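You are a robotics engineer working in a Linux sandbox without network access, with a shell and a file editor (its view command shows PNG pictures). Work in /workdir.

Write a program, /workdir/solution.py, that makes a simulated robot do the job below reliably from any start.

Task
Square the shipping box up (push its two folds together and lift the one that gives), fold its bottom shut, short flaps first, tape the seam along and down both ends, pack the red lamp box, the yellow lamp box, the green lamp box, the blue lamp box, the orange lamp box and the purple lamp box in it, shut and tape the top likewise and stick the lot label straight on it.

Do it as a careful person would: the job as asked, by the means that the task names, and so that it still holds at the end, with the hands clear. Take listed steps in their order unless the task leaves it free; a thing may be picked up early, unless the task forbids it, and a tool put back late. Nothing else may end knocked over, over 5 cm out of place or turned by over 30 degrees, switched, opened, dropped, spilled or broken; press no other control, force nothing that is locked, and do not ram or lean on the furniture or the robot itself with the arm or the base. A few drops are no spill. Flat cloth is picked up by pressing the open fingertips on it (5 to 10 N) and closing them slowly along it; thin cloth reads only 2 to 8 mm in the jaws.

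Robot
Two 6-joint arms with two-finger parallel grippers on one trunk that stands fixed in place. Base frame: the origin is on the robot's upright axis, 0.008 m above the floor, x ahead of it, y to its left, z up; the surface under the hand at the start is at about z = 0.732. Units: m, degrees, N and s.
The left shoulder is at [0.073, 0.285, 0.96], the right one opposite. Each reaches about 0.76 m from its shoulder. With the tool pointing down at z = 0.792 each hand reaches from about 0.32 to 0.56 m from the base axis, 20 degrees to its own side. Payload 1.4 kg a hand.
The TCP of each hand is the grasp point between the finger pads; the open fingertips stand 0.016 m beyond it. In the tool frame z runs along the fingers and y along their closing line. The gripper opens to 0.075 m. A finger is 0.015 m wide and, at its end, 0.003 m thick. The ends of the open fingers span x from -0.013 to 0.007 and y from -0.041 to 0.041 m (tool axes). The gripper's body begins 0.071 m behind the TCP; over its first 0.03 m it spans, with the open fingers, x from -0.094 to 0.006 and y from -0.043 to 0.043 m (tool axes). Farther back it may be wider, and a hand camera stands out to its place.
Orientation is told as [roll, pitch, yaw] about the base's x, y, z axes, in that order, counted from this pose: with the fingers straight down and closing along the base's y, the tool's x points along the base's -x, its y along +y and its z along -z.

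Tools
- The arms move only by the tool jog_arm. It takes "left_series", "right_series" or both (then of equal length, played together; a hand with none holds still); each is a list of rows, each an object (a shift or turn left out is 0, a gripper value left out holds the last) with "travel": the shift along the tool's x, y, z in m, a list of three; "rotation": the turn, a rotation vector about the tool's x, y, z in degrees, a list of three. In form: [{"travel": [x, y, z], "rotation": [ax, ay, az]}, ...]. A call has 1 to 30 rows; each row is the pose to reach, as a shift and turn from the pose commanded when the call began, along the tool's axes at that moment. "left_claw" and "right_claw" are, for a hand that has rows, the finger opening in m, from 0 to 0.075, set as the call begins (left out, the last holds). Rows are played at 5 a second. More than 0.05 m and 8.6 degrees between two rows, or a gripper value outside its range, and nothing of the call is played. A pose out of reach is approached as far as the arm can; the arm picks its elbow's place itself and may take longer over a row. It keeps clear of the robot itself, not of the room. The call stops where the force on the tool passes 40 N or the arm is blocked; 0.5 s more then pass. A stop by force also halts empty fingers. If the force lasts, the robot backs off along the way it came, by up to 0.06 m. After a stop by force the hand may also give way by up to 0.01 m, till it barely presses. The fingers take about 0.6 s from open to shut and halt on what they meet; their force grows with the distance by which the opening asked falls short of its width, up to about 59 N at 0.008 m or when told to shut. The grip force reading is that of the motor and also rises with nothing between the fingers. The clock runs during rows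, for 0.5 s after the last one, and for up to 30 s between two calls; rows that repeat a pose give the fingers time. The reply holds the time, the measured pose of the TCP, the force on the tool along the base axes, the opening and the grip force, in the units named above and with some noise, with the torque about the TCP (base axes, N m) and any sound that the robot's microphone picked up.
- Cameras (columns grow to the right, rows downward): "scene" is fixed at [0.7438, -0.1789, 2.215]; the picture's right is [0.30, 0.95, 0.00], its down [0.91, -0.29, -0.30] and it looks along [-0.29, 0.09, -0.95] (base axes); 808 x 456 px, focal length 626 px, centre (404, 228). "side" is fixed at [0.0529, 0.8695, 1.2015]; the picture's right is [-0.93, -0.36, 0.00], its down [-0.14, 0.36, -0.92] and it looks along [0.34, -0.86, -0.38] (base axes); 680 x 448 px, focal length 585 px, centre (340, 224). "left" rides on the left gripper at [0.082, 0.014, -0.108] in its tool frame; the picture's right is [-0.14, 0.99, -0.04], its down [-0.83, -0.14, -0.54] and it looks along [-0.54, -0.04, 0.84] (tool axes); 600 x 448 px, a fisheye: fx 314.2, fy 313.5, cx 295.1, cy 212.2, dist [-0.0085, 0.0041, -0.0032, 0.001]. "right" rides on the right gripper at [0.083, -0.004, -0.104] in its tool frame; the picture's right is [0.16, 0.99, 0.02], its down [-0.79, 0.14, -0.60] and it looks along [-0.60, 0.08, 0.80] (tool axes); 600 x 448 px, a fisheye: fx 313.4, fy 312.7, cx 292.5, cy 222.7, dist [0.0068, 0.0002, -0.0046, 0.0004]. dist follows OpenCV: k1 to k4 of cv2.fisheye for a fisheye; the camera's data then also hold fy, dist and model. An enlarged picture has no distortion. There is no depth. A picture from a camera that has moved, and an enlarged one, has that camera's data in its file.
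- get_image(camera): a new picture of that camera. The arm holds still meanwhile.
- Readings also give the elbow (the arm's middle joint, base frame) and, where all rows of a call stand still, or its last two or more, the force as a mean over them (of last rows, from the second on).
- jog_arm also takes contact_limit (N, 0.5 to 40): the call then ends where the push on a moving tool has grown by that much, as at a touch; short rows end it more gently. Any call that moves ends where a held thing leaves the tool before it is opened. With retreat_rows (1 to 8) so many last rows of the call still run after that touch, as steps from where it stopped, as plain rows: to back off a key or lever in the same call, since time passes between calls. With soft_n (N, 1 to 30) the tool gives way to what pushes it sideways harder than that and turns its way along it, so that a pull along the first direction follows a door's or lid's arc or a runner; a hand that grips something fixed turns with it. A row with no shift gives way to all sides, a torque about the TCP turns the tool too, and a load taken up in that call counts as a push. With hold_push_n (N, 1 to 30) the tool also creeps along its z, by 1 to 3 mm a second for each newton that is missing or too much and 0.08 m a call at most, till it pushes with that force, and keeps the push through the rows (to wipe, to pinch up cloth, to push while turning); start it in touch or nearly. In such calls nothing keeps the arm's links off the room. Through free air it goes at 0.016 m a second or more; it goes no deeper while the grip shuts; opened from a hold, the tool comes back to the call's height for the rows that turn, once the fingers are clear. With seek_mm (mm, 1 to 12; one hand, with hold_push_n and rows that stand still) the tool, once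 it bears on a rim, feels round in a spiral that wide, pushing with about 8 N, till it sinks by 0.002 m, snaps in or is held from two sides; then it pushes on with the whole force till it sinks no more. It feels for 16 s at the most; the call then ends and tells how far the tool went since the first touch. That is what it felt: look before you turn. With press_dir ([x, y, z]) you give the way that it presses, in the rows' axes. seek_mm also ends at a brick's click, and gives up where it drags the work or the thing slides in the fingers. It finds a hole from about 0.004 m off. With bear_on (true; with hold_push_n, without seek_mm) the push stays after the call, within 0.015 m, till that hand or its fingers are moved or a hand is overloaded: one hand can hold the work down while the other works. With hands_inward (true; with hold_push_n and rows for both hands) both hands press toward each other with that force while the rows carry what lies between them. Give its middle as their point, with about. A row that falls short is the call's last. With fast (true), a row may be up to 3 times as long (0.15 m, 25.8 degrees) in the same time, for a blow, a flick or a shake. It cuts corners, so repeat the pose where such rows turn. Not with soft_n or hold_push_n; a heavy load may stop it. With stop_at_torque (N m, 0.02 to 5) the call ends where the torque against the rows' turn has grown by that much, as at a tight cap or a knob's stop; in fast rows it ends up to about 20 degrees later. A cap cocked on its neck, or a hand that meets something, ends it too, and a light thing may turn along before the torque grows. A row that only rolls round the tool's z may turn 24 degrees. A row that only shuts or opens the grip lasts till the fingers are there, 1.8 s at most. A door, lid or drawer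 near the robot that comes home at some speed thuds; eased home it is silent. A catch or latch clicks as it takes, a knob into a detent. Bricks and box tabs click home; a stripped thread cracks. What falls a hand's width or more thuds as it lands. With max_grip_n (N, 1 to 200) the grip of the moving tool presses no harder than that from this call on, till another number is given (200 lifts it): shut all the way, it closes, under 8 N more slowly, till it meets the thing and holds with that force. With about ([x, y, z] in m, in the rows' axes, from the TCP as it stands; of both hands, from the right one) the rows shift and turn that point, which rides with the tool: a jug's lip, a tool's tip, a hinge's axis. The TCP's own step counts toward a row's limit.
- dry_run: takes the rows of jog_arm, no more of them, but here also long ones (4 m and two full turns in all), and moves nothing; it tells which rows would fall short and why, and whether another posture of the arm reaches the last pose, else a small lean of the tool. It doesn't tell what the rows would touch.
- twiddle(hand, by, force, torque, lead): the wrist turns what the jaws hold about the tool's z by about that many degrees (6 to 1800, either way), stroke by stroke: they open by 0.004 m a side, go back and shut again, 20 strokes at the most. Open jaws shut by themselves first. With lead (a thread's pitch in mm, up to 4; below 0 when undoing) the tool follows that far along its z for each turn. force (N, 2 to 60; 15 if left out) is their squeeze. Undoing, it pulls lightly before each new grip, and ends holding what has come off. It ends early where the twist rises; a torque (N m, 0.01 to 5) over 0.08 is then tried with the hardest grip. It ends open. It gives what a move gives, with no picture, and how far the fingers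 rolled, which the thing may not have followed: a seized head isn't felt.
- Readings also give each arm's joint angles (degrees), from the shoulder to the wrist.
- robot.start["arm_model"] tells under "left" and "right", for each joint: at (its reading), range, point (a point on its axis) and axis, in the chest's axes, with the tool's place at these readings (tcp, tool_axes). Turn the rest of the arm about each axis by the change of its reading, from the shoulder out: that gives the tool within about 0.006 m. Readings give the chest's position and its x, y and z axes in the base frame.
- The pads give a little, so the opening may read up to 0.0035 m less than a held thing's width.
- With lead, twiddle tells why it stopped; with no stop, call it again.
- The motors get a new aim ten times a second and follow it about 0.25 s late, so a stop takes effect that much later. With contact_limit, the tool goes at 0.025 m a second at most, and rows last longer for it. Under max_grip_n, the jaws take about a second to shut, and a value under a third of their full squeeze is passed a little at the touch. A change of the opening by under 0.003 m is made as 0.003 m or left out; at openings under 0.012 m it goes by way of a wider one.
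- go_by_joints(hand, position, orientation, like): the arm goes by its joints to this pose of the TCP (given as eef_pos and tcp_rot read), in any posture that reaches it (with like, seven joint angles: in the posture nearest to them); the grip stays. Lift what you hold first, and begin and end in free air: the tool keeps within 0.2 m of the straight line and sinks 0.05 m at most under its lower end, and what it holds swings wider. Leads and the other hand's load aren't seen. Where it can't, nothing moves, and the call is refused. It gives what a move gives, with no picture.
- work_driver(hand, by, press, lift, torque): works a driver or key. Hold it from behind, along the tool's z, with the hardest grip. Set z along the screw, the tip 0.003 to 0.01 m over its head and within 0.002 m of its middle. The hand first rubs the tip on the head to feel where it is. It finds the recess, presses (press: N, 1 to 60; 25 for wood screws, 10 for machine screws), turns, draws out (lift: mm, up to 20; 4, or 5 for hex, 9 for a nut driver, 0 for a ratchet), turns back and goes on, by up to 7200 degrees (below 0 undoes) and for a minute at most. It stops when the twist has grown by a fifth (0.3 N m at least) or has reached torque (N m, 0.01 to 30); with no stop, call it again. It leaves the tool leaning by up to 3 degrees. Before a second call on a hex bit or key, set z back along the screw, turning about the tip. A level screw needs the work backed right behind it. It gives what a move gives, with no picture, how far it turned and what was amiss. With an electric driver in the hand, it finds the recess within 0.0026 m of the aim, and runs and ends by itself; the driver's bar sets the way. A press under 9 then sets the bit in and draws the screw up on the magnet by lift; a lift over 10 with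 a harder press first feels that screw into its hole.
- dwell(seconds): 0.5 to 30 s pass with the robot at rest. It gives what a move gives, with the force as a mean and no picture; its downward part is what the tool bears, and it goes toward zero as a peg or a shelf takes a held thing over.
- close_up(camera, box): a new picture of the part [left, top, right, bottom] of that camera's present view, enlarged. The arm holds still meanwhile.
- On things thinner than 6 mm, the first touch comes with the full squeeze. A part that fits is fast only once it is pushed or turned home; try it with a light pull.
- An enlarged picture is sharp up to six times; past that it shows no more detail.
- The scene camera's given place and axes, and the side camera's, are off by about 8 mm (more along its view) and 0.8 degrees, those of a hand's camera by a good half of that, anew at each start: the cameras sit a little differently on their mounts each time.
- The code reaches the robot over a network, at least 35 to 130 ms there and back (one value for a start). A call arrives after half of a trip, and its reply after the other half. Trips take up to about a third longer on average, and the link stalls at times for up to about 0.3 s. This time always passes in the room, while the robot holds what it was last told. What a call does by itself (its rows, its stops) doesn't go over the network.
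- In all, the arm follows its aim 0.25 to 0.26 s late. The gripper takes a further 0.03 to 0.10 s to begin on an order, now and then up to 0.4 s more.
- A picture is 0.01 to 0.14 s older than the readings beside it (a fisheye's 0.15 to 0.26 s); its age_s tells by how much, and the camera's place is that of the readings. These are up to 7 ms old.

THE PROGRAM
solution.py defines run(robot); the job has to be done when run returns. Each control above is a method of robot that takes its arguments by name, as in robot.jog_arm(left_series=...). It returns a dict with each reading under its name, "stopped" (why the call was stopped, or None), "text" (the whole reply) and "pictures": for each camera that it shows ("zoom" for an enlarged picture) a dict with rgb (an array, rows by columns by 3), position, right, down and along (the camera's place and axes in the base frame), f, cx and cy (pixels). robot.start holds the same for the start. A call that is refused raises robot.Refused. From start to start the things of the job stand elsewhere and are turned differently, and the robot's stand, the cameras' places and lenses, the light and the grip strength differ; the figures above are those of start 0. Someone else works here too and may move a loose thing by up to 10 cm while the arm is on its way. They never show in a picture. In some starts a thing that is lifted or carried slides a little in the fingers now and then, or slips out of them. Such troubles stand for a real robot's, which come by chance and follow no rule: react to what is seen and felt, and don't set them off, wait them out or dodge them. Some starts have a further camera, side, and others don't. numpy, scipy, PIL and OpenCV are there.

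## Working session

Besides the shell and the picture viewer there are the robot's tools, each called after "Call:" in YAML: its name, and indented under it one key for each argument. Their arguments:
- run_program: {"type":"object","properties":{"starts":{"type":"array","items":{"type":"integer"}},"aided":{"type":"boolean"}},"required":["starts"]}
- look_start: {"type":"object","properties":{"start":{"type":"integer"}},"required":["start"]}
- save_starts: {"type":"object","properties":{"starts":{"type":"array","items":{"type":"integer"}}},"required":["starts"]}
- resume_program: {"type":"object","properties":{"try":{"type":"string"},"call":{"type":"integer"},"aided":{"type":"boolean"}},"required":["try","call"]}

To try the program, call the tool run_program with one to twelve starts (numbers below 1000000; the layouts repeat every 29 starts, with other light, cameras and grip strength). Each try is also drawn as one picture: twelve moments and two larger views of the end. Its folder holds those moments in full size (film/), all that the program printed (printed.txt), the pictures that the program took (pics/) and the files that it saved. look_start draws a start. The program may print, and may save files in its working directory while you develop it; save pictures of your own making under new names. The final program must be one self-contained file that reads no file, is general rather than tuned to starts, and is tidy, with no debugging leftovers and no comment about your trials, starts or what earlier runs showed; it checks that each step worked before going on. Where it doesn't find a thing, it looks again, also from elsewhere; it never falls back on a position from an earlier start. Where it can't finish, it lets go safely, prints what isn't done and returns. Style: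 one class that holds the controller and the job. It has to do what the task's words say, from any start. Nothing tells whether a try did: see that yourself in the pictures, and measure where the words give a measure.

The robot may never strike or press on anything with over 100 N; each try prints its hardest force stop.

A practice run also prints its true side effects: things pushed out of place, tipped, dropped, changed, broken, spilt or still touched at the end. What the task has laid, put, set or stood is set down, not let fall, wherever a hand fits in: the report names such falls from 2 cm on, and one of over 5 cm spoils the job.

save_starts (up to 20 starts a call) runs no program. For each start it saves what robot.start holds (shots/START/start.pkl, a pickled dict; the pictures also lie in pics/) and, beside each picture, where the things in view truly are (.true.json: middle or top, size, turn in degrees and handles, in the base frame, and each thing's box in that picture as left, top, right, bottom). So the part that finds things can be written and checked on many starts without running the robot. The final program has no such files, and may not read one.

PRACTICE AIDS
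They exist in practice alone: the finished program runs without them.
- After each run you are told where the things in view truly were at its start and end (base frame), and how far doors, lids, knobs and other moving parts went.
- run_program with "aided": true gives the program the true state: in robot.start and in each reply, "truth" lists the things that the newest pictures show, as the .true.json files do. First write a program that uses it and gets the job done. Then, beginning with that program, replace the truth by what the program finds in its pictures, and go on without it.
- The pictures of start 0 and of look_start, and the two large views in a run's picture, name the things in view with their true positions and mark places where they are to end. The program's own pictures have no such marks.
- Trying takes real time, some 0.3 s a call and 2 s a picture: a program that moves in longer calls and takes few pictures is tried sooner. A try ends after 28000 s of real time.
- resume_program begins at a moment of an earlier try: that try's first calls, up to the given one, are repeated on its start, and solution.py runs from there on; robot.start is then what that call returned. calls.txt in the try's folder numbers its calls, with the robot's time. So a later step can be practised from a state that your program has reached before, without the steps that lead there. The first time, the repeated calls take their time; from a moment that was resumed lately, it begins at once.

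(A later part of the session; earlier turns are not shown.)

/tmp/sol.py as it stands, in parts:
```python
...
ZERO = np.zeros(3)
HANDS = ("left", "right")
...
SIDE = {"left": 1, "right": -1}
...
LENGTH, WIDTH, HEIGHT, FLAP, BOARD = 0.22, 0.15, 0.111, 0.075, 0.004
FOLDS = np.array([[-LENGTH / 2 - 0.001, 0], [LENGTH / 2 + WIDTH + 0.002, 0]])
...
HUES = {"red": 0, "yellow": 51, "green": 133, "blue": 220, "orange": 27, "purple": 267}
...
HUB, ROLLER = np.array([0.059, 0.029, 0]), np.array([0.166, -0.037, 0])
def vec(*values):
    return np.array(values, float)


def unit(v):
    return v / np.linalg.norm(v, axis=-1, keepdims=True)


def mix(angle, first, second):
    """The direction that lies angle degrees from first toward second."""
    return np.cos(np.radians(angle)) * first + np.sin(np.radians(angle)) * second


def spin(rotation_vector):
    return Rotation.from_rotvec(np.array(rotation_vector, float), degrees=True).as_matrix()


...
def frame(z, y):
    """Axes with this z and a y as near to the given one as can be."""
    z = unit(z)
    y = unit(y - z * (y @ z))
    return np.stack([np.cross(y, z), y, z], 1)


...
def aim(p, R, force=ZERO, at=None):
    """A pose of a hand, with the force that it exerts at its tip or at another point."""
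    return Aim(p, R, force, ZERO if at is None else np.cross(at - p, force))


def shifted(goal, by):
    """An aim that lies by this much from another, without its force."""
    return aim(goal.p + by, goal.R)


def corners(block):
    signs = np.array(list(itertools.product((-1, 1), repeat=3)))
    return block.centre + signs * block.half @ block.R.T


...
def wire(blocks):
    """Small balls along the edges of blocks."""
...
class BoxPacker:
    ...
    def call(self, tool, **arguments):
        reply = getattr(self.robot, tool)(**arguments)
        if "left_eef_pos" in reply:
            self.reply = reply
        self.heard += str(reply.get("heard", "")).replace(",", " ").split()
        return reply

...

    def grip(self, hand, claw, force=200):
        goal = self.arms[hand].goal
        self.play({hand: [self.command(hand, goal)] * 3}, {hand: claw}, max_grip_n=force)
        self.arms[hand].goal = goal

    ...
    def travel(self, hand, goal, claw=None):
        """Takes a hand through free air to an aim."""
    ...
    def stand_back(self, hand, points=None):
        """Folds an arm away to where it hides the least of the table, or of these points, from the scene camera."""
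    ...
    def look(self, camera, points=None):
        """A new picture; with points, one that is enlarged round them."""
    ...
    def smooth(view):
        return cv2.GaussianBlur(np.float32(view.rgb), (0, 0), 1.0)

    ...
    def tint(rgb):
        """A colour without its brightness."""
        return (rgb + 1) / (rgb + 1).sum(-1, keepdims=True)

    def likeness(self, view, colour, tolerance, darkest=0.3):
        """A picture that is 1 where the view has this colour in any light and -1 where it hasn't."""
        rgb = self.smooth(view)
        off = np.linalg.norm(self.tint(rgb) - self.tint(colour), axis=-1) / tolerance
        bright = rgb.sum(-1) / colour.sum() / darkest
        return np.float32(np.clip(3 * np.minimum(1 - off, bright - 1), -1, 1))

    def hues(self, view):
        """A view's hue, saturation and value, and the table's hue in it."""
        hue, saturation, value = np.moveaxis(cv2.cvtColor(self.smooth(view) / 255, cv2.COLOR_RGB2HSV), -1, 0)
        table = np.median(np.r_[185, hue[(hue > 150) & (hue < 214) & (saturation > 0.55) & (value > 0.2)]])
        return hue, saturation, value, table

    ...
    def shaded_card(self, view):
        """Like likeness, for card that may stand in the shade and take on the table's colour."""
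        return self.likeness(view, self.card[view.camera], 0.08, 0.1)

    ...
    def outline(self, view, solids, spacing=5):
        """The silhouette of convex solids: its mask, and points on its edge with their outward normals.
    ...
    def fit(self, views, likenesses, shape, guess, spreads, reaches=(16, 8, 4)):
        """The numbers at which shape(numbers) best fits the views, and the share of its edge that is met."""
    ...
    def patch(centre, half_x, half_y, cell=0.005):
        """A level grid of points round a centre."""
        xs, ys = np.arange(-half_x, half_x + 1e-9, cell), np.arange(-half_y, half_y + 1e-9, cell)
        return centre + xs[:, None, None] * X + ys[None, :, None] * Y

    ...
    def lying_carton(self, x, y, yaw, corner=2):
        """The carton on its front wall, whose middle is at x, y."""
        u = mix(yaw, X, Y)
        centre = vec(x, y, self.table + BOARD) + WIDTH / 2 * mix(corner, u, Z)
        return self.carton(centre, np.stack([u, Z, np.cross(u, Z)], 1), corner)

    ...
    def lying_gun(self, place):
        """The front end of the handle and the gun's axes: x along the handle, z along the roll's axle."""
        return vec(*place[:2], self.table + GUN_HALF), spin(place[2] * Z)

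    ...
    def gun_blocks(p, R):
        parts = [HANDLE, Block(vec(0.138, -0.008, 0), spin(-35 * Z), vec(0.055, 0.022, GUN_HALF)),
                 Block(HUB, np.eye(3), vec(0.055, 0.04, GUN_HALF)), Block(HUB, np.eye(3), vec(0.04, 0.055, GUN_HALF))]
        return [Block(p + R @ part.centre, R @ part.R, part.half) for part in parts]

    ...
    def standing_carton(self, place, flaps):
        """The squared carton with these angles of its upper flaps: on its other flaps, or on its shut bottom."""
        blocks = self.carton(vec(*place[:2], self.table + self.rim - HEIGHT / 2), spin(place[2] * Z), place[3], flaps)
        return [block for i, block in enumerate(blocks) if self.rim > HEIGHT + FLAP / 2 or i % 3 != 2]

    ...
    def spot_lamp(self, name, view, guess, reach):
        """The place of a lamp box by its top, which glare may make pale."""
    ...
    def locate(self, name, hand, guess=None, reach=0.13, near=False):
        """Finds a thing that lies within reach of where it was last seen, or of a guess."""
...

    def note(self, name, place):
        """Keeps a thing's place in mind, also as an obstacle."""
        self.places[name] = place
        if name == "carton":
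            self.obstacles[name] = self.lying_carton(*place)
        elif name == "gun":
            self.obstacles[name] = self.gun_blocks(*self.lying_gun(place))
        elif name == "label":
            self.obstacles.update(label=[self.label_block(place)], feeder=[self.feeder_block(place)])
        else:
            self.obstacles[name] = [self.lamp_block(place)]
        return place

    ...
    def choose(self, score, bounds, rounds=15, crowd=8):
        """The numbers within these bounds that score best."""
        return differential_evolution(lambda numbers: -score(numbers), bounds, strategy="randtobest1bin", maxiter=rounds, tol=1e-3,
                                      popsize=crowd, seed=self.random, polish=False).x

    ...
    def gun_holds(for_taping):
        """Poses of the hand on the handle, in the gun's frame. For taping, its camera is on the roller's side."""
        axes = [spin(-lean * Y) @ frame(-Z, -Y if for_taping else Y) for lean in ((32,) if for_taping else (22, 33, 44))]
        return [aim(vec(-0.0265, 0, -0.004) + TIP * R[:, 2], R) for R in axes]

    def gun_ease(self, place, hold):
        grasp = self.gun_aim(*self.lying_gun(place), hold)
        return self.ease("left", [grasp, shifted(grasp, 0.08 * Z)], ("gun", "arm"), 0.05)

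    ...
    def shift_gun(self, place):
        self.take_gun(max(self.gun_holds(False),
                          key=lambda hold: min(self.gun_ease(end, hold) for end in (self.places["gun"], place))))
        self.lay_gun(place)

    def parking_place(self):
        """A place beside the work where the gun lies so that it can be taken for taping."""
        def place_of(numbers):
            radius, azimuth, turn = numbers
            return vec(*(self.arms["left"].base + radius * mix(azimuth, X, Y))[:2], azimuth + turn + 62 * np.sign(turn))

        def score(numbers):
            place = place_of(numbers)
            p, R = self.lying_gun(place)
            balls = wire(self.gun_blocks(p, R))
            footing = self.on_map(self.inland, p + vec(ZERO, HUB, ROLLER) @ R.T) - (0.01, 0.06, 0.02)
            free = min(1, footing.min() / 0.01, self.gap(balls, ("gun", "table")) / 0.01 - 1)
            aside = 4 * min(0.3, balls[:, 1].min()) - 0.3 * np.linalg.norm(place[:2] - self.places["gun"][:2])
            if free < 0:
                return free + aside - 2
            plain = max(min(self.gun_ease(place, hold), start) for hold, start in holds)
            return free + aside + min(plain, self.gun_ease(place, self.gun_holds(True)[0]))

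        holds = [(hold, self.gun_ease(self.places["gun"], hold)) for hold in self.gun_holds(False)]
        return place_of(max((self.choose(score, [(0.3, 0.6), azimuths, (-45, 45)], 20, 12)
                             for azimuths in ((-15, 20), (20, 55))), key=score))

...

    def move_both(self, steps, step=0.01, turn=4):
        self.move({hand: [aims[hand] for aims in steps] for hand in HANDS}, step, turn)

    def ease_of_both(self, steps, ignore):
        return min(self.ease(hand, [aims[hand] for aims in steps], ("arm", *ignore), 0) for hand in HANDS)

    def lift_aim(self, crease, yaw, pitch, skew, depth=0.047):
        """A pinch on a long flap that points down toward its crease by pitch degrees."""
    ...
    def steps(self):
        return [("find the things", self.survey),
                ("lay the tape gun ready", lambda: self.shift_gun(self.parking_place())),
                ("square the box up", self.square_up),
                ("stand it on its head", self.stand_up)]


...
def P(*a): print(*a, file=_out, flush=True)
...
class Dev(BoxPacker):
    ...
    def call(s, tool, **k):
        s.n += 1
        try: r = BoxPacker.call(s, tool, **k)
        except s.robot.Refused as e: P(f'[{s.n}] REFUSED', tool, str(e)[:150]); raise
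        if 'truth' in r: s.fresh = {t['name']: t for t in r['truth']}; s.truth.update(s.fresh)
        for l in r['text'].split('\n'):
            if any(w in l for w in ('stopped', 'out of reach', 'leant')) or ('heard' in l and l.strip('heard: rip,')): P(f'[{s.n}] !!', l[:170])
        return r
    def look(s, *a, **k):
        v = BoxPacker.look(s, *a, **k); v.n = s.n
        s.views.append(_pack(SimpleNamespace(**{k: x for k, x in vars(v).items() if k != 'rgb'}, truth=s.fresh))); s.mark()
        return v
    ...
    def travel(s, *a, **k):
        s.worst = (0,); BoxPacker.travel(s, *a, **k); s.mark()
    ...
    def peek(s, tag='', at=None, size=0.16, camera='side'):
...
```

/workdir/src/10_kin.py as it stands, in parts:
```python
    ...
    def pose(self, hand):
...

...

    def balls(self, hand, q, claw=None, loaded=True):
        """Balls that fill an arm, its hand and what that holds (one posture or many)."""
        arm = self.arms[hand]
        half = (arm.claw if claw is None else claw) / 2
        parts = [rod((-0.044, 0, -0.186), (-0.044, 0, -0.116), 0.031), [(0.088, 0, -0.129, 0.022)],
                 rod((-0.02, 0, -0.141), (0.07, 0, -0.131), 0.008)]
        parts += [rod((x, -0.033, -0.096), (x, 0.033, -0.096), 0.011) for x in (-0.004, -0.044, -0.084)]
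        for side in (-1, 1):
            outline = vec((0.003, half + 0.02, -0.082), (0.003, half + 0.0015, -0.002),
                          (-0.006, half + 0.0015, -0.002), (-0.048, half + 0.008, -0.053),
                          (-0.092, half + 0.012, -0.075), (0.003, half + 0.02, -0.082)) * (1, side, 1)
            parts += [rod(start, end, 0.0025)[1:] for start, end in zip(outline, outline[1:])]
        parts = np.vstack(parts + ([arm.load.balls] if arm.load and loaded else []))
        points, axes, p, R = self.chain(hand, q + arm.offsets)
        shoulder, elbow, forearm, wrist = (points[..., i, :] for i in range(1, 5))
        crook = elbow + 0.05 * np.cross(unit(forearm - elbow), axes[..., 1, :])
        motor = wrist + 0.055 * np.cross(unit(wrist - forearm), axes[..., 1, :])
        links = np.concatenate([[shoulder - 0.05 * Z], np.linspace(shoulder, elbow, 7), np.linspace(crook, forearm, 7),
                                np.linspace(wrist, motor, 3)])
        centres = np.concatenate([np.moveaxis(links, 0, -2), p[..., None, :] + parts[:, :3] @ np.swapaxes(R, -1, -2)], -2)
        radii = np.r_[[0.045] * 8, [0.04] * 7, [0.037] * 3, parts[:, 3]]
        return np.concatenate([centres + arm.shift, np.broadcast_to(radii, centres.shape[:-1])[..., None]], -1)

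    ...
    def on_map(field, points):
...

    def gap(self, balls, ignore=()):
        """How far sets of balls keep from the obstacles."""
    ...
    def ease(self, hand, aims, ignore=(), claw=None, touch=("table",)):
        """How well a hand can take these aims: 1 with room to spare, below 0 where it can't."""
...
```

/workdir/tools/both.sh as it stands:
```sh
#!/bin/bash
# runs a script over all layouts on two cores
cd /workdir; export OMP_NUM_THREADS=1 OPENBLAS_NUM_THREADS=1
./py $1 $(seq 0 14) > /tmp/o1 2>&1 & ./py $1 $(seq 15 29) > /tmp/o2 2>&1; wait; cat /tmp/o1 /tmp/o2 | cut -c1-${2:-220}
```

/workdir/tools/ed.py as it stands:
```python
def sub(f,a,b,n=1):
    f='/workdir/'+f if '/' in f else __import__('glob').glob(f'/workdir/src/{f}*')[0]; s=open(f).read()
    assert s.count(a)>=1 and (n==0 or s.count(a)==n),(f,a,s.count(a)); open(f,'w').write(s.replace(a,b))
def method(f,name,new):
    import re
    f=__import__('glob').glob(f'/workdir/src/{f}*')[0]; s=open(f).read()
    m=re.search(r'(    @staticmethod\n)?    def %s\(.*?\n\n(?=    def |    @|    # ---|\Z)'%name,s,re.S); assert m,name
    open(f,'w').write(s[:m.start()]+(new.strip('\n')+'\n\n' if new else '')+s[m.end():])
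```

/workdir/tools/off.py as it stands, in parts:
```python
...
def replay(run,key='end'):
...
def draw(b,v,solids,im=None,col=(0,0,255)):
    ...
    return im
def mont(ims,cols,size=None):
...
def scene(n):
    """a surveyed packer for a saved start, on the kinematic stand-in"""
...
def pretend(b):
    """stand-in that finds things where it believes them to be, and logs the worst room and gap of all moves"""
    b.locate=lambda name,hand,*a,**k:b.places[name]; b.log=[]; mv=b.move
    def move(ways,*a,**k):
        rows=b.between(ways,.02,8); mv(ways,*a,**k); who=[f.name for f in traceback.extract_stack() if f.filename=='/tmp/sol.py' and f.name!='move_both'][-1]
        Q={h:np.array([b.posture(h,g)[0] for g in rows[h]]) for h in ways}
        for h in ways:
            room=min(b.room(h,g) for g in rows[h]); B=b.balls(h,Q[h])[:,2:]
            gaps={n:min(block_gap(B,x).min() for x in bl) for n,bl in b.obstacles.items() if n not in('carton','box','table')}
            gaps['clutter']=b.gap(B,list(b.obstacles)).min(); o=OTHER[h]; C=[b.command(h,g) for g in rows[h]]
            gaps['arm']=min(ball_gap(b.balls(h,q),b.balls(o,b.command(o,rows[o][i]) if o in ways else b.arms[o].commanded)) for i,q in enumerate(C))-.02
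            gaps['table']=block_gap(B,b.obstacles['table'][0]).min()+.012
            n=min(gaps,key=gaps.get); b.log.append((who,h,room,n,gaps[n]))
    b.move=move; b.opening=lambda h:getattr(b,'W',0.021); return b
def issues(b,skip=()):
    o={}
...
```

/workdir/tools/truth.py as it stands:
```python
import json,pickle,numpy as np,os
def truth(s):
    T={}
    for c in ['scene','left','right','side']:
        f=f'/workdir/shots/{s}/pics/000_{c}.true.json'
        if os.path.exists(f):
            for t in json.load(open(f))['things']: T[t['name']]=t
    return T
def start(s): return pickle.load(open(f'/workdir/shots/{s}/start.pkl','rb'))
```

View /workdir/view/a.png

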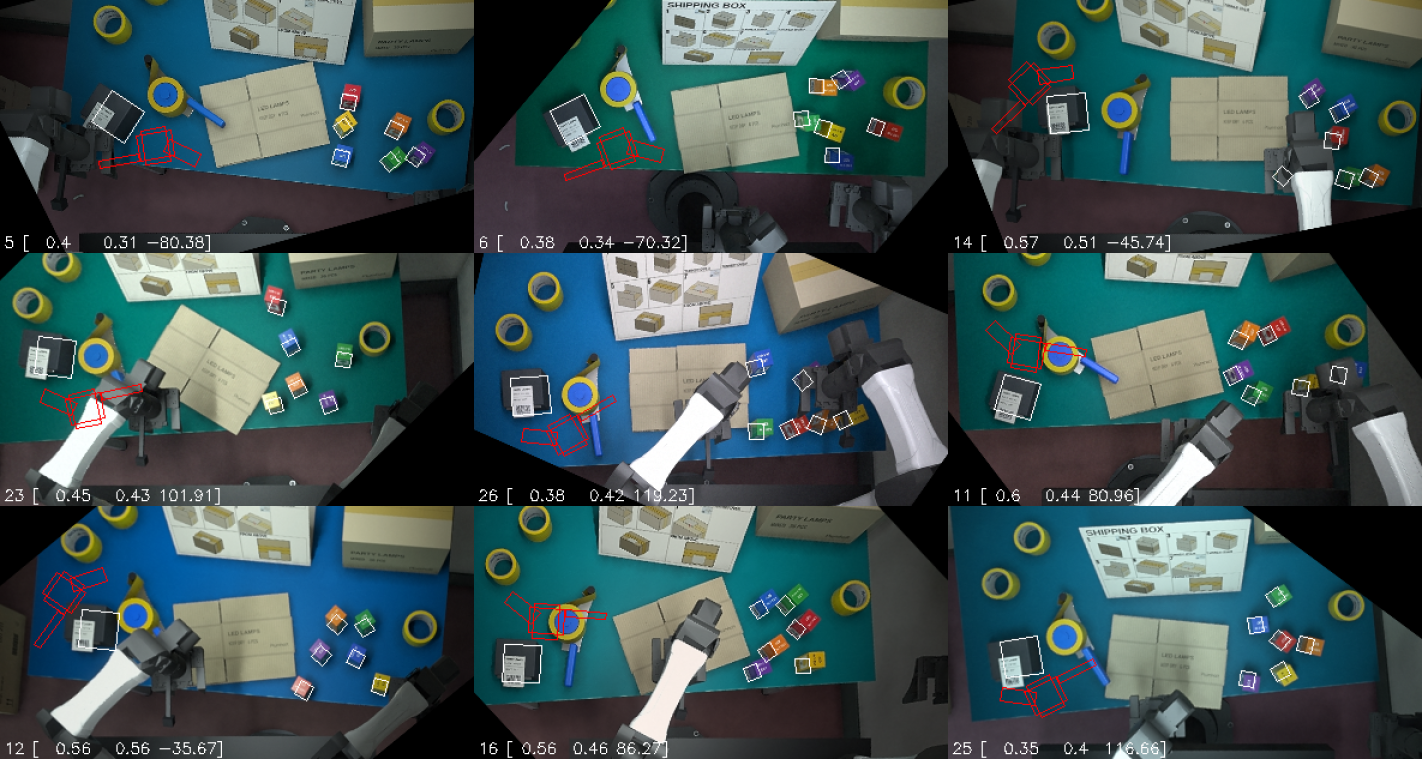

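```bash
cd /workdir && cat > src/55_square.py <<'E'
    # ------------------------------------------------------------------ squaring the carton up

    def fold_aims(self, place, points, tilts=(28, 15), squeeze=0, down=0, across=0):
        """Aims with the shut fingertips on the two folds, which lie at these points (along u, up)."""
        u, a = mix(place[2], X, Y), mix(place[2], Y, -X)
        tips = [vec(*place[:2], self.table) + along * u + across * a + up * Z for along, up in points]
        push = squeeze * unit(tips[1] - tips[0])
        return {hand: self.leaned(hand, aim(tip, spin(-SIDE[hand] * tilt * a) @ frame(-Z, -u), force), u, range(8, 45, 7))
                for hand, tip, tilt, force in zip(HANDS, tips, tilts, (push - down * Z, -push))}

    def opening_aims(self, place, rise, tip):
        """The right wall has risen off the table by rise degrees, and the front wall by tip."""
        hinge = vec(LENGTH / 2 + 0.002, 0.002)
        points = [hinge + 0.222 * mix(tip, -X, Y)[:2], hinge + 0.15 * mix(rise, X, Y)[:2]]
        tilts = np.interp(tip, (0, 15, 55), (28, 40, 45)), np.interp(rise, (28, 56, 90), (15, 38, 46))
        return self.fold_aims(place, points, tilts, np.interp(rise + tip, (30, 70), (6, 3)))

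    def lift_aim(self, crease, yaw, pitch, skew, depth=0.047):
        """A pinch on a long flap that points down toward its crease by pitch degrees."""
        u, inward = mix(yaw, X, Y), mix(pitch, mix(yaw, Y, -X), -Z)
        return aim(crease - (FLAP - depth) * inward, frame(mix(skew, inward, u), np.cross(u, inward)))

    def upper_crease(self, place):
        corner = place[3] if len(place) > 3 else 90
        return (vec(*place[:2], self.table + 1.5 * BOARD) + WIDTH * mix(corner, mix(place[2], X, Y), Z)
                - HEIGHT / 2 * mix(place[2], Y, -X))

    def lift_ease(self, place, pitch, skew):
        aims = [self.lift_aim(self.upper_crease(place), place[2], pitch, skew, depth) for depth in (0.047, -0.02)]
        return self.ease("left", aims, ("carton", "arm"), 0.05) - (pitch + abs(skew)) / 200

    @staticmethod
    def sliding_way(start, end):
        """Places on the flat carton's way, which first leads off from the things at its right."""
        return [start, *np.linspace(start - 0.015 * mix(start[2], X, Y), end, 4)]

    def squaring_ease(self, place):
        """How well the carton can be brought to a place and opened there."""
        gaps = [self.gap(wire(self.lying_carton(*step)[6:]), ("carton", "table"))
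                for step in self.sliding_way(self.places["carton"], place)]
        free = min(1, gaps[-1] / 0.025, self.on_map(self.inland, place) / 0.02 - 3) + 100 * min(0, min(gaps) - min(gaps[0], 0.015))
        if free < 0:
            return free - 9
        steps = [self.fold_aims(place, FOLDS + vec((-0.011, 0), (0.011, 0)), down=5)]
        steps += [self.opening_aims(place, *angles) for angles in ((30, 0), (56, 34), (90, 53), (90, 0))]
        lift = max(self.lift_ease(place, pitch, skew) for pitch, skew in ((8, 14), (20, 20)))
        return free + self.ease_of_both(steps, ["carton"]) + lift - 2 * np.linalg.norm((place - (0.42, 0.07, -88)) * (1, 1, 0.003))

    def reach_folds(self, plan):
        """Sets the fingertips down beside the flat carton, after a last look. plan gives their tilts and place across."""
        outside = FOLDS + vec((-0.011, 0.003), (0.011, 0.003))
        for _ in range(4):
            before, hold = self.places["carton"], plan()
            for hand, goal in self.fold_aims(before, outside + (0, 0.1), **hold).items():
                self.travel(hand, goal, 0)
            place = self.locate("carton", "left")
            above, beside = (self.fold_aims(place, outside + (0, up), **hold) for up in (0.1, 0))
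            if (all(np.linalg.norm(self.pose(hand).p - above[hand].p) < 0.015 for hand in HANDS) and not self.things_moved()
                    and self.ease_of_both([beside], ["carton"]) > 0):
                self.move_both([above, beside], 0.012)
                return hold
        raise RuntimeError("the hands don't get at the carton's folds")

    def slide_carton(self, end):
        """Takes the flat carton between the fingertips and slides it to a place."""
        def hold_of(numbers):
            return {"tilts": numbers[:2], "across": numbers[2]}

        def score(numbers):
            steps = [self.fold_aims(place, FOLDS + vec((-0.011, 0), (0.011, 0)), **hold_of(numbers))
                     for place in self.sliding_way(self.places["carton"], end)]
            footing = min(self.on_map(self.inland, aims["left"].p) for aims in steps)
            return (self.ease_of_both(steps, ["carton"]) + min(1, footing / 0.02)
                    - np.abs(numbers - (15, 3, -0.02)) @ (0.005, 0.005, 1))

        hold = self.reach_folds(lambda: hold_of(self.choose(score, [(-10, 22), (-25, 10), (-0.115, 0.04)], 8, 6)))
        way = self.sliding_way(self.places["carton"], end)
        beside = [self.fold_aims(way[0], FOLDS + vec((-out, 0), (out, 0.003)), down=2, **hold) for out in (0.011, -0.001)]
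        self.move_both(beside, 0.005)
        self.move_both([self.fold_aims(place, FOLDS + vec((0, 0), (0, 0.003)), squeeze=4, down=1.5, **hold) for place in way])
        self.move_both([self.fold_aims(end, FOLDS + vec((-0.011, up), (0.011, up)), **hold) for up in (0.004, 0.1)])
        self.note("carton", end)

    def touch_right_fold(self, place, height):
        """Sets the right fingertips against the fold's edge at a height that is measured up from the table."""
        def aims(out, up, squeeze=0):
            return self.fold_aims(place, FOLDS + vec((0, 0), (out, up)), squeeze=squeeze, down=3)

        self.move_both([aims(0.008, 0.003), aims(0.008, -0.005)], 0.005)
        tip = self.pose("right")
        wanted = tip.p[2] + height - np.abs(tip.R[2]) @ (0.0065, 0.006, 0)
        up = wanted - self.table + 0.001
        for _ in range(4):
            self.move_both([aims(0.008, up), aims(-0.001, up), aims(0, up, 5)], 0.004)
            miss = wanted - self.pose("right").p[2]
            P("fold", round(miss, 4))
            if abs(miss) < 0.0013:
                break
            up += 0.8 * miss

    def crack_open(self, place):
        """Lifts the right fold a little and pushes the folds together till the carton gives."""
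        def apart():
            return np.linalg.norm(self.pose("left").p - self.pose("right").p)

        self.move_both([self.fold_aims(place, FOLDS + vec((-0.011, 0), (0.011, 0.003)), down=3)], 0.005)
        for height in (0.01, 0.0115, 0.0085):
            self.touch_right_fold(place, height)
            lying, flat = {hand: arm.goal for hand, arm in self.arms.items()}, apart()
            raised = [FOLDS[0], FOLDS[0] + flat * mix(12, X, Y)[:2]]
            for squeeze in range(5, 27, 3):
                self.move_both([self.fold_aims(place, raised, squeeze=squeeze, down=3 + squeeze / 8)] * 2, 0.008, 3)
                if apart() < flat - 0.002 - 0.0007 * squeeze:
                    P(squeeze, round(flat - apart(), 4))
                    return
            self.move_both([self.fold_aims(place, raised, squeeze=5, down=3), lying], 0.008, 3)
        raise RuntimeError("the carton doesn't give")

    def square_up(self):
        best = self.choose(self.squaring_ease, [(0.39, 0.53), (-0.08, 0.28), (-115, -70)], 12)
        if self.squaring_ease(best) > self.squaring_ease(self.places["carton"]) + 0.06:
            self.slide_carton(best)
        self.reach_folds(dict)
        place = self.places["carton"]
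        self.crack_open(place)
        self.move_both([self.opening_aims(place, *angles)
                        for angles in ((30, 0), (32, 15), (42, 27), (56, 34), (75, 40), (90, 45), (90, 53))])
        self.call("dwell", seconds=8)
        self.peek("over")
        back = [self.opening_aims(place, 90, tip) for tip in (45, 30, 20, 10, 0)]
        u = mix(place[2], X, Y)
        self.move_both(back + [{"left": shifted(back[-1]["left"], 0.03 * Z - 0.025 * u),
                                "right": shifted(back[-1]["right"], 0.02 * Z + 0.04 * u)}])
        self.note("carton", vec(*place, 90))
        for hand in HANDS:
            self.stand_back(hand)
        self.peek("squared")
        P(place, self.locate("carton", "left"))

    def work_place(self):
        xs = np.arange(0.42, 0.5, 0.005)
        y = min(0.06, wire(self.obstacles["gun"])[:, 1].min() - 0.16)
        inland = self.on_map(self.inland, np.c_[xs, np.full(len(xs), y)])
        return vec(xs[np.argmax(np.minimum(inland, 0.1))], y, -72, 90)

    def stand_up(self):
        """Takes the lying carton by a bottom flap and stands it on its top flaps."""
        place, target = self.places["carton"], self.work_place()
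        pitch, skew = self.choose(lambda angles: self.lift_ease(place, *angles), [(5, 25), (12, 22)])
        crease, yaw = self.upper_crease(place), place[2]
        pinch = self.lift_aim(crease, yaw, pitch, skew)
        self.travel("left", shifted(pinch, -0.075 * mix(yaw, Y, -X)), 0.05)
        self.move({"left": [pinch]})
        self.grip("left", 0)
        a = mix(target[2], Y, -X)
        edge = vec(*target[:2], self.table) - (WIDTH + BOARD) / 2 * a
        arc = [self.lift_aim(edge + 0.241 * mix(angle + 39.5, -a, Z), target[2], 66, skew) for angle in (63, 72, 82, 92)]
        self.move({"left": [self.lift_aim(crease + 0.085 * Z, yaw, 50, skew), shifted(arc[0], 0.02 * Z)]}, 0.012)
        self.peek("carried")
        self.move({"left": arc[:1]}, 0.004)
        self.peek("set")
        self.grip("left", 0.035)
        self.move({"left": arc[1:]}, 0.008)
        self.move({"left": [shifted(arc[-1], 0.07 * Z - 0.01 * a)]})
        del self.obstacles["carton"]
        self.rim = 0.1875
        self.obstacles["box"] = self.standing_carton(target, (0, 0, 0, 0))
        self.stand_back("left")
        P(target)
        self.peek("stood", vec(*target[:2], self.table + 0.13), 0.2, "scene")

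E
cat > /tmp/e.py <<'E'
from ed import *
sub('10','''    def balls(self, hand, q''','''    def leaned(self, hand, goal, axis, angles):
        """The aim with the tool turned about an axis by the first of these angles that leaves the joints room."""
        best, most = goal, -np.inf
        for angle in angles:
            trial = goal._replace(R=spin(angle * axis) @ goal.R)
            room = self.room(hand, trial)
            if room > most:
                best, most = trial, room
            if room > 9:
                break
        return best

    def balls(self, hand, q''')
open('/workdir/src/10_kin.py','a').write('''    def ease_of_both(self, steps, ignore):
        return min(self.ease(hand, [aims[hand] for aims in steps], ("arm", *ignore), 0) for hand in HANDS)

''')
sub('20','''    def grip(self''','''    def move_both(self, steps, step=0.01, turn=4):
        self.move({hand: [aims[hand] for aims in steps] for hand in HANDS}, step, turn)

    def grip(self''')
sub('40','''    def note(self, name, place):''','''    def things_moved(self):
        """Looks over the lamp boxes that stand on the table, and tells whether one has been moved."""
        view, moved = self.look("scene", self.patch(vec(0.48, -0.3, self.table), 0.25, 0.35, 0.05).reshape(-1, 3)), False
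        for name in HUES.keys() & self.obstacles.keys():
            place = self.spot_lamp(name, view, self.places[name], 0.12)
            if place is not None and np.linalg.norm((place - self.places[name])[:2]) > 0.012:
                moved = True
                self.note(name, place)
        return moved

    def note(self, name, place):''')
method('50','parking_place','''
    def parking_place(self, must_suit_taping):
        """A place beside the work, where the gun lies so that it can be taken for taping if that can be had."""
        def place_of(numbers):
            radius, azimuth, turn = numbers
            return vec(*(self.arms["left"].base + radius * mix(azimuth, X, Y))[:2], azimuth + turn)

        def score(numbers):
            place = place_of(numbers)
            p, R = self.lying_gun(place)
            balls = wire(self.gun_blocks(p, R))
            footing = self.on_map(self.inland, p + vec(ZERO, HUB, ROLLER) @ R.T) - (0.01, 0.06, 0.02)
            free = min(1, footing.min() / 0.01, self.gap(balls, ("gun", "table")) / 0.01 - 1)
            aside = 4 * min(0.55, balls[:, 1].min() - lamps) - 0.3 * np.linalg.norm(place[:2] - self.places["gun"][:2])
            if free < 0:
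                return free + aside - 9
            plain = max(min(self.gun_ease(place, hold), start) for hold, start in holds)
            taping = self.gun_ease(place, self.gun_holds(True)[0])
            return free + aside + (min(plain, taping) if must_suit_taping else plain + 0.2 * max(taping, -1))

        lamps = max(self.places[name][1] for name in HUES)
        holds = [(hold, self.gun_ease(self.places["gun"], hold)) for hold in self.gun_holds(False)]
        turns = [(-107, -62), (62, 107)] + [(-40, 40)] * (not must_suit_taping)
        return place_of(max((self.choose(score, [(0.3, 0.6), azimuths, turn], 12, 8)
                             for azimuths in ((-15, 20), (20, 55)) for turn in turns), key=score))
''')
sub('90','self.parking_place()','self.parking_place(False)')
sub('tools/off.py',"b.log=[]; mv=b.move","b.things_moved=lambda:False; b.log=[]; mv=b.move")
E
./py /tmp/e.py; cat > /tmp/c13.py <<'E'
from off import *
for n in map(int,sys.argv[1:]):
    b=pretend(scene(n)); s=b.places['carton']; t=time.process_time(); b.crack_open=lambda p:0; e=0
    try:
        b.shift_gun(b.parking_place(False)); t1=time.process_time()-t; rf=b.reach_folds; H=[]
        def f(plan): H.append(rf(plan)); H.append(round(b.squaring_ease(b.places['carton']),2)); return H[-2]
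        b.reach_folds=f; b.square_up(); p=b.places['carton']; b.stand_up()
    except RuntimeError as e: print(e); p=s
    print(n,'ymin %.2f tap %.1f'%(wire(b.gun_blocks(*b.lying_gun(b.places['gun'])))[:,1].min(),b.gun_ease(b.places['gun'],b.gun_holds(True)[0])),*s.round(2),'->',*p[:3].round(2),H and H[0] and np.r_[H[0]['tilts'],1000*H[0]['across']].round(),H[-1:][0] if H else '',issues(b,[('take','gun'),('lay_gun','gun'),('set_down','gun')]),'cpu',round(t1),round(time.process_time()-t))
E
tools/both.sh /tmp/c13.py
```

```text
0 ymin 0.41 tap 1.0 0.38 0.02 -95.0 -> 0.42 0.07 -88.53 [ 15. -13. -23.] 2.79  cpu 12 22
1 ymin 0.43 tap 1.0 0.45 0.02 -78.0 -> 0.43 0.07 -84.0 [ 15.   1. -29.] 2.85  cpu 12 22
2 ymin 0.36 tap 1.0 0.43 0.15 -77.0 -> 0.45 0.17 -72.01 [ 16.  -4. -20.] 2.66  cpu 10 19
3 ymin 0.33 tap 1.0 0.47 0.07 -88.0 -> 0.45 0.09 -74.37 [ 15.  -4. -16.] 2.79  cpu 12 22
4 ymin 0.33 tap -12.2 0.51 0.12 -106.0 -> 0.43 0.15 -76.65 [ 14. -18. -40.] 2.62  cpu 7 16
5 ymin 0.23 tap -9.5 0.52 -0.02 -78.0 -> 0.42 0.07 -88.27 [ 15.  -7. -25.] 2.88  cpu 5 15
6 ymin 0.27 tap -10.3 0.5 -0.0 -81.0 -> 0.44 0.08 -81.46 [ 15. -14.  34.] 2.82  cpu 5 15
7 ymin 0.45 tap 1.0 0.49 0.12 -89.0 -> 0.44 0.16 -71.56 [ 18. -12. -35.] 2.67  cpu 5 15
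8 ymin 0.31 tap 1.0 0.37 0.03 -80.0 -> 0.4 0.08 -90.83 [ 15.   2. -35.] 2.75  cpu 10 21
9 ymin 0.35 tap 1.0 0.42 0.14 -81.0 -> 0.45 0.13 -75.24 [15. -0.  3.] 2.72  cpu 11 21
10 ymin 0.34 tap -11.9 0.42 0.15 -112.0 -> 0.39 0.16 -79.31 [ 15.   3. -17.] 1.98  cpu 6 15
11 ymin 0.46 tap 1.0 0.52 0.16 -76.0 -> 0.46 0.2 -71.34 [ 15. -12.  -9.] 2.51  cpu 6 16
12 ymin 0.41 tap 1.0 0.46 0.08 -85.0 -> 0.45 0.09 -79.69 [ 16.   3. -24.] 2.8  cpu 6 15
13 ymin 0.36 tap 1.0 0.49 0.16 -84.0 -> 0.41 0.17 -74.07 [ 15.   2. -22.] 2.43  cpu 9 18
14 ymin 0.15 tap 1.0 0.52 -0.07 -90.0 -> 0.48 0.03 -79.66 [ 17.  -2. -24.] 2.48 stand_up/l/room:-12 cpu 6 14
15 ymin 0.34 tap 1.0 0.54 -0.01 -109.0 -> 0.45 0.08 -83.92 [ 14. -21. -38.] 2.82 stand_up/l/room:-6 cpu 12 22
16 ymin 0.42 tap 1.0 0.46 0.16 -70.0 -> 0.46 0.22 -71.26 [16. -8. -8.] 2.48  cpu 9 18
17 ymin 0.50 tap 1.0 0.5 0.15 -86.0 -> 0.45 0.13 -72.44 [14. -0.  1.] 2.72  cpu 5 15
18 ymin 0.37 tap -12.6 0.55 0.11 -106.0 -> 0.52 0.2 -79.62 [15.  1. 35.] 2.09  cpu 6 14
19 ymin 0.26 tap 1.0 0.51 0.0 -84.0 -> 0.43 0.08 -84.67 [ 13.  -9. -27.] 2.86  cpu 9 19
20 ymin 0.43 tap 1.0 0.42 0.18 -86.0 -> 0.5 0.25 -106.03 [15. -1. 37.] 2.06  cpu 8 18
21 ymin 0.40 tap 1.0 0.45 0.17 -85.0 -> 0.45 0.2 -74.57 [ 15. -11. -11.] 2.31  cpu 10 19
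22 ymin 0.44 tap -10.1 0.51 0.18 -70.0 -> 0.49 0.23 -71.28 [ 17. -18. -51.] 2.34  cpu 5 15
23 ymin 0.43 tap 1.0 0.57 0.15 -121.0 -> 0.53 0.21 -70.74 [ 15. -24. -21.] 2.52 reach_folds/r/room:-2 cpu 10 21
24 ymin 0.37 tap 1.0 0.41 0.1 -56.0 -> 0.42 0.15 -76.75 [ 15. -13. -15.] 2.72  cpu 11 20
25 ymin 0.35 tap -11.8 0.41 0.13 -95.0 -> 0.39 0.17 -74.13 [14.  2. 29.] 2.58  cpu 5 13
26 ymin 0.34 tap 1.0 0.47 0.15 -88.0 -> 0.4 0.18 -79.89 [ 15. -18. -70.] 1.52 reach_folds/l/gun:2 cpu 11 20
27 ymin 0.46 tap 1.0 0.45 0.14 -85.0 -> 0.39 0.17 -74.06 [ 15.  -0. -27.] 2.15 stand_up/l/robot:4 cpu 12 21
28 ymin 0.38 tap -8.1 0.48 0.06 -80.0 -> 0.45 0.09 -74.49 [15.  3. 21.] 2.78  cpu 6 16
29 ymin 0.42 tap 1.0 0.38 0.02 -95.0 -> 0.42 0.07 -87.79 [ 15. -12. -28.] 2.8  cpu 15 24
```

```bash
cd /workdir && sed -i 's/(-0.08, 0.28), (-115, -70)/(-0.08, 0.28), (-115, -60)/' src/55_square.py; cp /tmp/c13.py tools/drycheck.py; cat exp/e35.py | cut -c1-330; awk '/^class Flap/,/^class Gun|^def gunR/' exp/lib0.py | head -60 | cut -c1-300
```

```text
def run(robot):
    b=Bot(robot); T=0.733
    B=Box(b,T+0.1875); B.set((0.438,0.03),-59); fl=dict(l=0,r=0,f=0,b=0)
    global EXTRA; EXTRA=lambda pose:([],plates(B,fl))
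    c0=V(0.412,0.055,B.top)
    def look(cam='side'):
        B.look(cam); b.save()
        if np.linalg.norm(B.c-c0)>0.05: raise SystemError('moved')
    def pin(r,sk=40): return tip(B(-0.02,0.077,r),frame(-cs(sk,Z,-B.u),B.a))
    b.move(left=jway(b,'left',*pin(0.1))+[pin(0.05)],claw={'left':0.04}); b.grip('left',0)
    B.set(c0,-72); b.move(left=pin(0.05),step=0.01,turn=3); b.grip('left',0.04); b.move(left=pin(0.11))
    b.move(left=jway(b,'left',V(0.3,0.33,1.1),rpy(0,-25,0))); look()
    F=Flap(b,B,'right','r',32,0,25)
    b.move(right=jway(b,'right',*F.edge(0,0,0.04)),claw={'right':0})
    fl['r']=108; b.move(right=[F.edge(0,0,0.005),F.edge(5,10),F.edge(15,13),F.edge(30,9),F.edge(45,7.5),F.edge(62,7.5),F.face(78,8,45),F.face(92,8,60),F.face(108,8,68)],step=0.01); look()
    fl['r']=55; b.move(right=[F.face(75,3,68),F.face(55,0,65,sk=25),F.face(45,0,60,0.01,sk=30),F.face(45,0,60,0.06,sk=35)],step=0.015)
    def ori(t): return rv(B.u*22)@frame(cs(t,-Z,-B.u),np.cross(cs(t,-Z,-B.u),cs(t,-B.u,Z)))
    def edge(al,F,up=0):
        E=B(-0.112,0,-0.004+up)+0.075*cs(al,Z,B.u); R=ori(25)
        return b.push('right',E-R@V(-0.026,0,-0.006),R,-F*cs(10,Z,-B.u),E)
    def both(z,t,F,x=0,du=0,da=0):
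        p=B(-0.055+du,-0.003+da,z); R=ori(t)
        return b.push('right',p-R@V(-0.008,0,0.016),R,-F*Z,B(x,-0.005,z))
    b.move(right=jway(b,'right',*edge(0,0,0.04)))
    fl.update(l=95,r=95); b.move(right=[edge(0,0,0.005),edge(5,6.5),edge(15,8.4),edge(30,5.8),edge(45,4.8),edge(60,4.8),both(0.008,27,4,-0.055),both(-0.008,32,5.5,-0.04),both(-0.008,41,8,-0.012)],step=0.01,turn=4); look()
    F=Flap(b,B,'left','b',55,-0.068)
    b.move(left=jway(b,'left',*F.edge(0,0,0.04)),claw={'left':0})
    fl['b']=48; b.move(left=[F.edge(0,0,0.005),F.edge(5,10),F.edge(15,15),F.edge(30,13),F.edge(48,11)],step=0.01); look()
    fl['b']=68; b.move(right=[both(0,41,0),both(0.03,41,0,0,0.012,-0.012),both(0.1,41,0,0,0.08,-0.035)],left=[F.edge(50,12),F.edge(55,12),F.edge(62,12)],step=0.015); look()
    fl['b']=90; b.move(left=[F.edge(72,11),F.face(85,9,35,sk=52),F.face(92,9,48,sk=48)],step=0.008); look()
    def bar(lean,z,F,x=0.025):
        p=B(x,0.022,z); R=frame(cs(lean,-Z,B.a),-B.u)
        return b.push('right',p-R@V(0.005,0,0.016),R,-F*Z,p)
    b.move(right=jway(b,'right',*bar(35,0.1,0,0.04)),claw={'right':0.02})
    b.move(right=[bar(26,0.04,0),bar(20,0.004,0),bar(20,0.002,11)],step=0.012)
    b.move(left=[F.face(90,0,48,sk=48),F.face(80,0,45,0.02,sk=50),F.edge(20,0,0.05)],step=0.015); look()
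    F=Flap(b,B,'left','f',55,-0.068,25)
    b.move(left=jway(b,'left',*F.edge(0,0,0.04)))
    fl['f']=90; b.move(left=[F.edge(0,0,0.005),F.edge(5,10),F.edge(15,15),F.edge(30,13),F.edge(45,11),F.edge(65,10),F.face(80,9,42,sk=52),F.face(92,9,55,sk=48)],step=0.01); look()
    b.move(right=[bar(x,0.002,11) for x in(35,50,65,80)],step=0.015,turn=6)
    b.move(left=[F.face(90,0,55,sk=48),F.face(80,0,55,0.02,sk=48),F.face(80,0,55,0.1,sk=48)],right=[bar(80,0.002,17)]*3,step=0.015)
    b.move(left=jway(b,'left',V(0.3,0.33,1.1),rpy(0,-25,0)))
    b.move(right=[bar(80,0.002,17,-0.03),bar(80,0.002,17,-0.01)],step=0.012); look()
class Flap:
    def __init__(s,b,B,h,k,sk,off=0.005,sl=20):
        s.sl=sl
        s.b,s.B,s.h,s.k,s.sk,s.off=b,B,h,k,sk,off
    def geo(s):
        B=s.B; n,d,z,M={'l':(-B.u,.112,-.004,.27),'r':(B.u,.112,-.004,.27),'f':(-B.a,.077,0,.42),'b':(B.a,.077,0,.42)}[s.k]
        C=B(0,0,z)+d*n; w=np.cross(Z,n); w=w*np.sign(w@(C-s.b.arm[s.h].P[0])); return C+s.off*w,n,w,M/0.42
    def ori(s,sl,sk):
        C,n,w,m=s.geo(); N=-cs(sl,Z,n); D=cs(sk,cs(sl,n,-Z),w); R=frame(cs(13,D,N),N)
        return R if R[:,0]@w<0 else R@rv(Z*180)
    def edge(s,al,F,up=0):
        C,n,w,m=s.geo(); E=C+0.075*cs(al,Z,-n)+up*Z; p=E+0.027*cs(s.sl,n,-Z)+0.003*cs(s.sl,Z,n)
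        return s.b.push(s.h,*tip(p,s.ori(s.sl,s.sk)),-F*m*cs(10,Z,n),E)
    def face(s,al,F,sl,up=0,sk=None):
        C,n,w,m=s.geo(); p=C+0.054*cs(al,Z,-n)+0.004*Z+up*Z
        return ptip(s.b,s.h,p,s.ori(sl,s.sk*0.5 if sk is None else sk),-F*m*Z)
def guntruth(t,R0):
    c,h=V(*t['centre']),V(*t['handles'][0])
    def f(w):
        R=rv(w)@R0
        return np.r_[(R@V(0.0929,0.016,0)-(c-h))*1000/0.5,(np.degrees(np.arccos(R[2,2]))-t['tilt'])/0.3,((np.degrees(np.arctan2(R[1,0],R[0,0]))-t['yaw']+90)%180-90)/0.3]
    o=least_squares(f,np.zeros(3)); R=rv(o.x)@R0
    return (c+h)/2+R@(ROLL-V(-0.0175,0.008,0)),R
def gunfit(g):
    t=g.b.truth.get('blue tape gun') or next((v for k,v in g.b.truth.items() if 'gun' in k),None)
    if not t or g.b.robot.__class__.__name__=="Fake": return
    r,Rg=guntruth(t,g.now()[1]); p,R=g.b.pose('left'); g.T=Rg.T@R; g.G=ROLL+Rg.T@(p-r)
```

```bash
cd /workdir && cat > /tmp/c19.py <<'E'
from off import *
ims=[]
for r in ('082_start5','082_start8'):
    b,V=replay(r); S=[v for v in V if v.camera=='scene']
    for v in (S[-1],[v for v in S if v.n<=111][-1]):
        h,s,val,t=b.hues(v); g=np.uint8(255*(v.rgb[...,::-1]/255)**.6)
        ims+=[g,b.shaded_card(v),cv2.applyColorMap(np.uint8(np.clip(h,0,255)),cv2.COLORMAP_JET)]; print(r,t,b.card['scene'])
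mont(ims,3,(480,271))
E
./py /tmp/c19.py
```

```text
082_start5 199.82178 [163.5898 164.3694 141.6622]
082_start5 199.68909 [163.5898 164.3694 141.6622]
082_start8 184.74873 [169.485  150.5966 140.1467]
082_start8 184.19196 [169.485  150.5966 140.1467]
```

View /workdir/view/a.png

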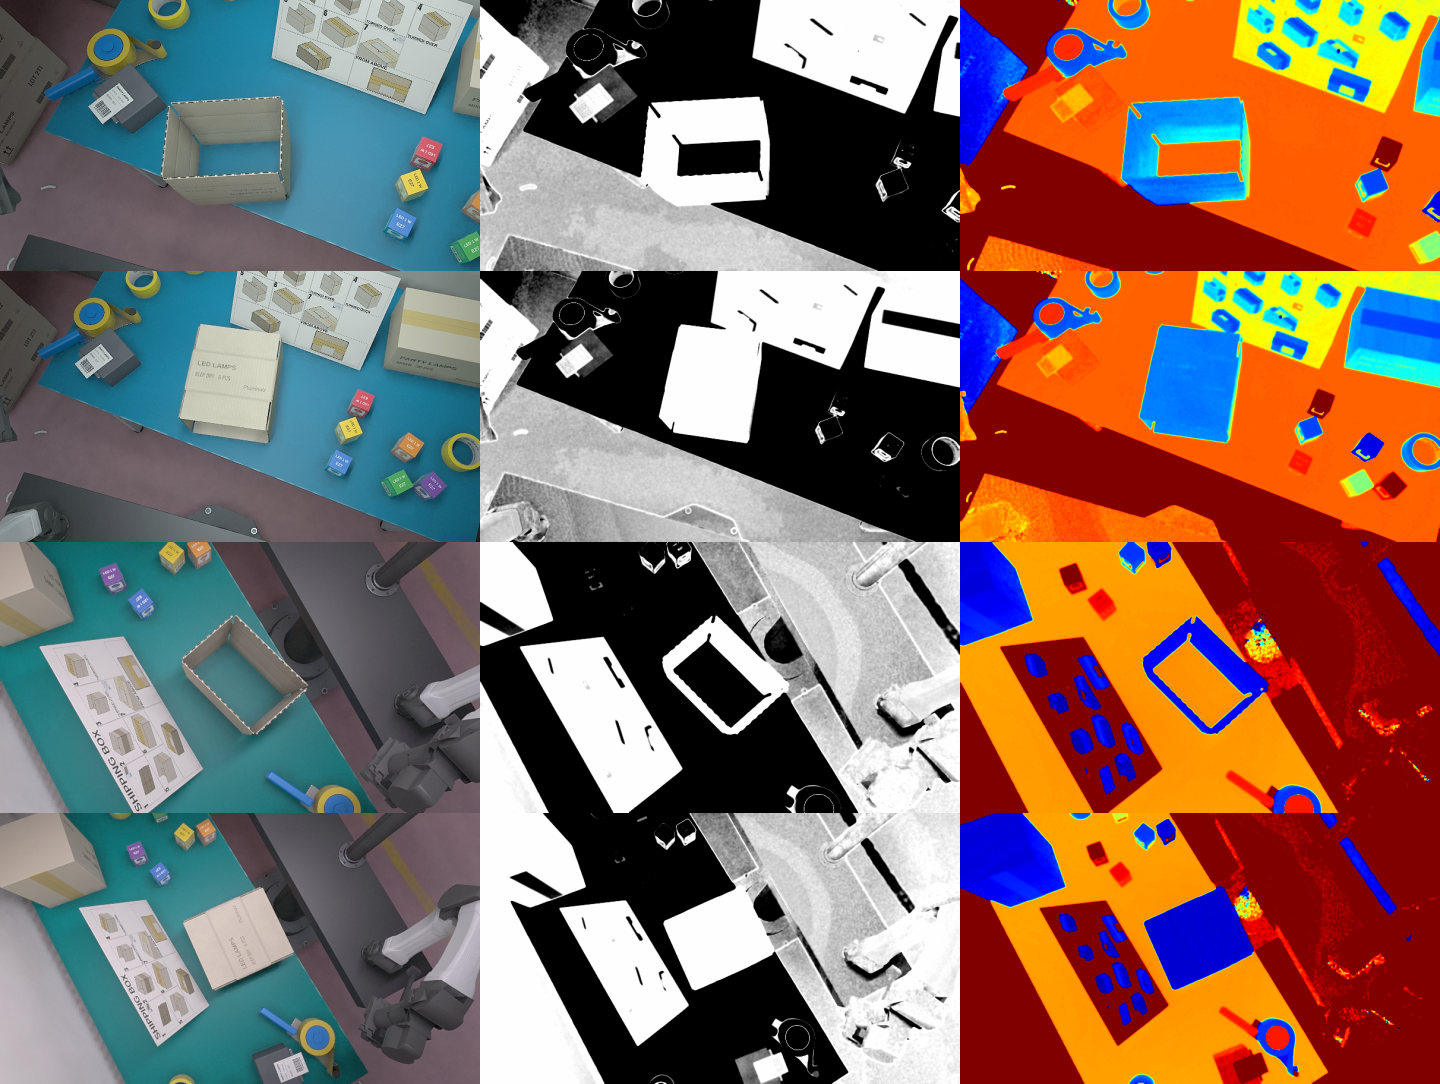

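```bash
cd /workdir && cat > /tmp/c20.py <<'E'
from off import *
ims=[]
for r,pl in (('082_start5',vec(.433,.057,-72,86.5)),('082_start8',vec(.4005,.06,-73,86.3))):
    b,V=replay(r); v=V[-1]; sh=lambda p:[corners(k) for k in b.standing_carton(p,(0,0,0,0))]
    m=cv2.erode(b.outline(v,sh(pl))[0],np.ones((7,7)))>0; rgb=b.smooth(v); d=b.tint(rgb)-b.tint(b.card['scene'])
    print(np.percentile(d[m],(5,50,95),0).round(3).tolist(),np.percentile(rgb[m].sum(1)/b.card['scene'].sum(),(2,50,98)))
    for tol in (.028,.04,.05):
        L=b.likeness(v,b.card['scene']*(1,1,.95),tol,.05); p,met=b.fit([v],[L],sh,pl+(.004,.004,1,3.5),(.02,.02,5,10)); print(tol,p-pl,met); ims.append(L)
    ims.append(draw(b,v,sh(p)))
mont(ims,4,(400,226))
E
./py /tmp/c20.py
```

```text
[[-0.028, -0.001, -0.004], [-0.004, 0.004, 0.0], [0.003, 0.012, 0.012]] [0.3244 0.4738 0.6218]
0.028 [-0.0004 -0.0004 -0.4041  1.442 ] 0.5454545454545454
0.04 [ 0.0001 -0.0004 -0.4317  0.9763] 0.7194570135746606
0.05 [ 0.0001 -0.0004 -0.3905  0.8004] 0.746606334841629
[[-0.009, 0.004, -0.012], [-0.001, 0.007, -0.006], [0.006, 0.01, 0.001]] [0.2757 0.4122 0.6109]
0.028 [ 0.0015  0.001   0.17   -0.2303] 0.9191919191919192
0.04 [ 0.0015  0.001   0.2229 -0.1229] 0.9242424242424242
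0.05 [0.0015 0.0011 0.2122 0.0038] 0.9545454545454546
```

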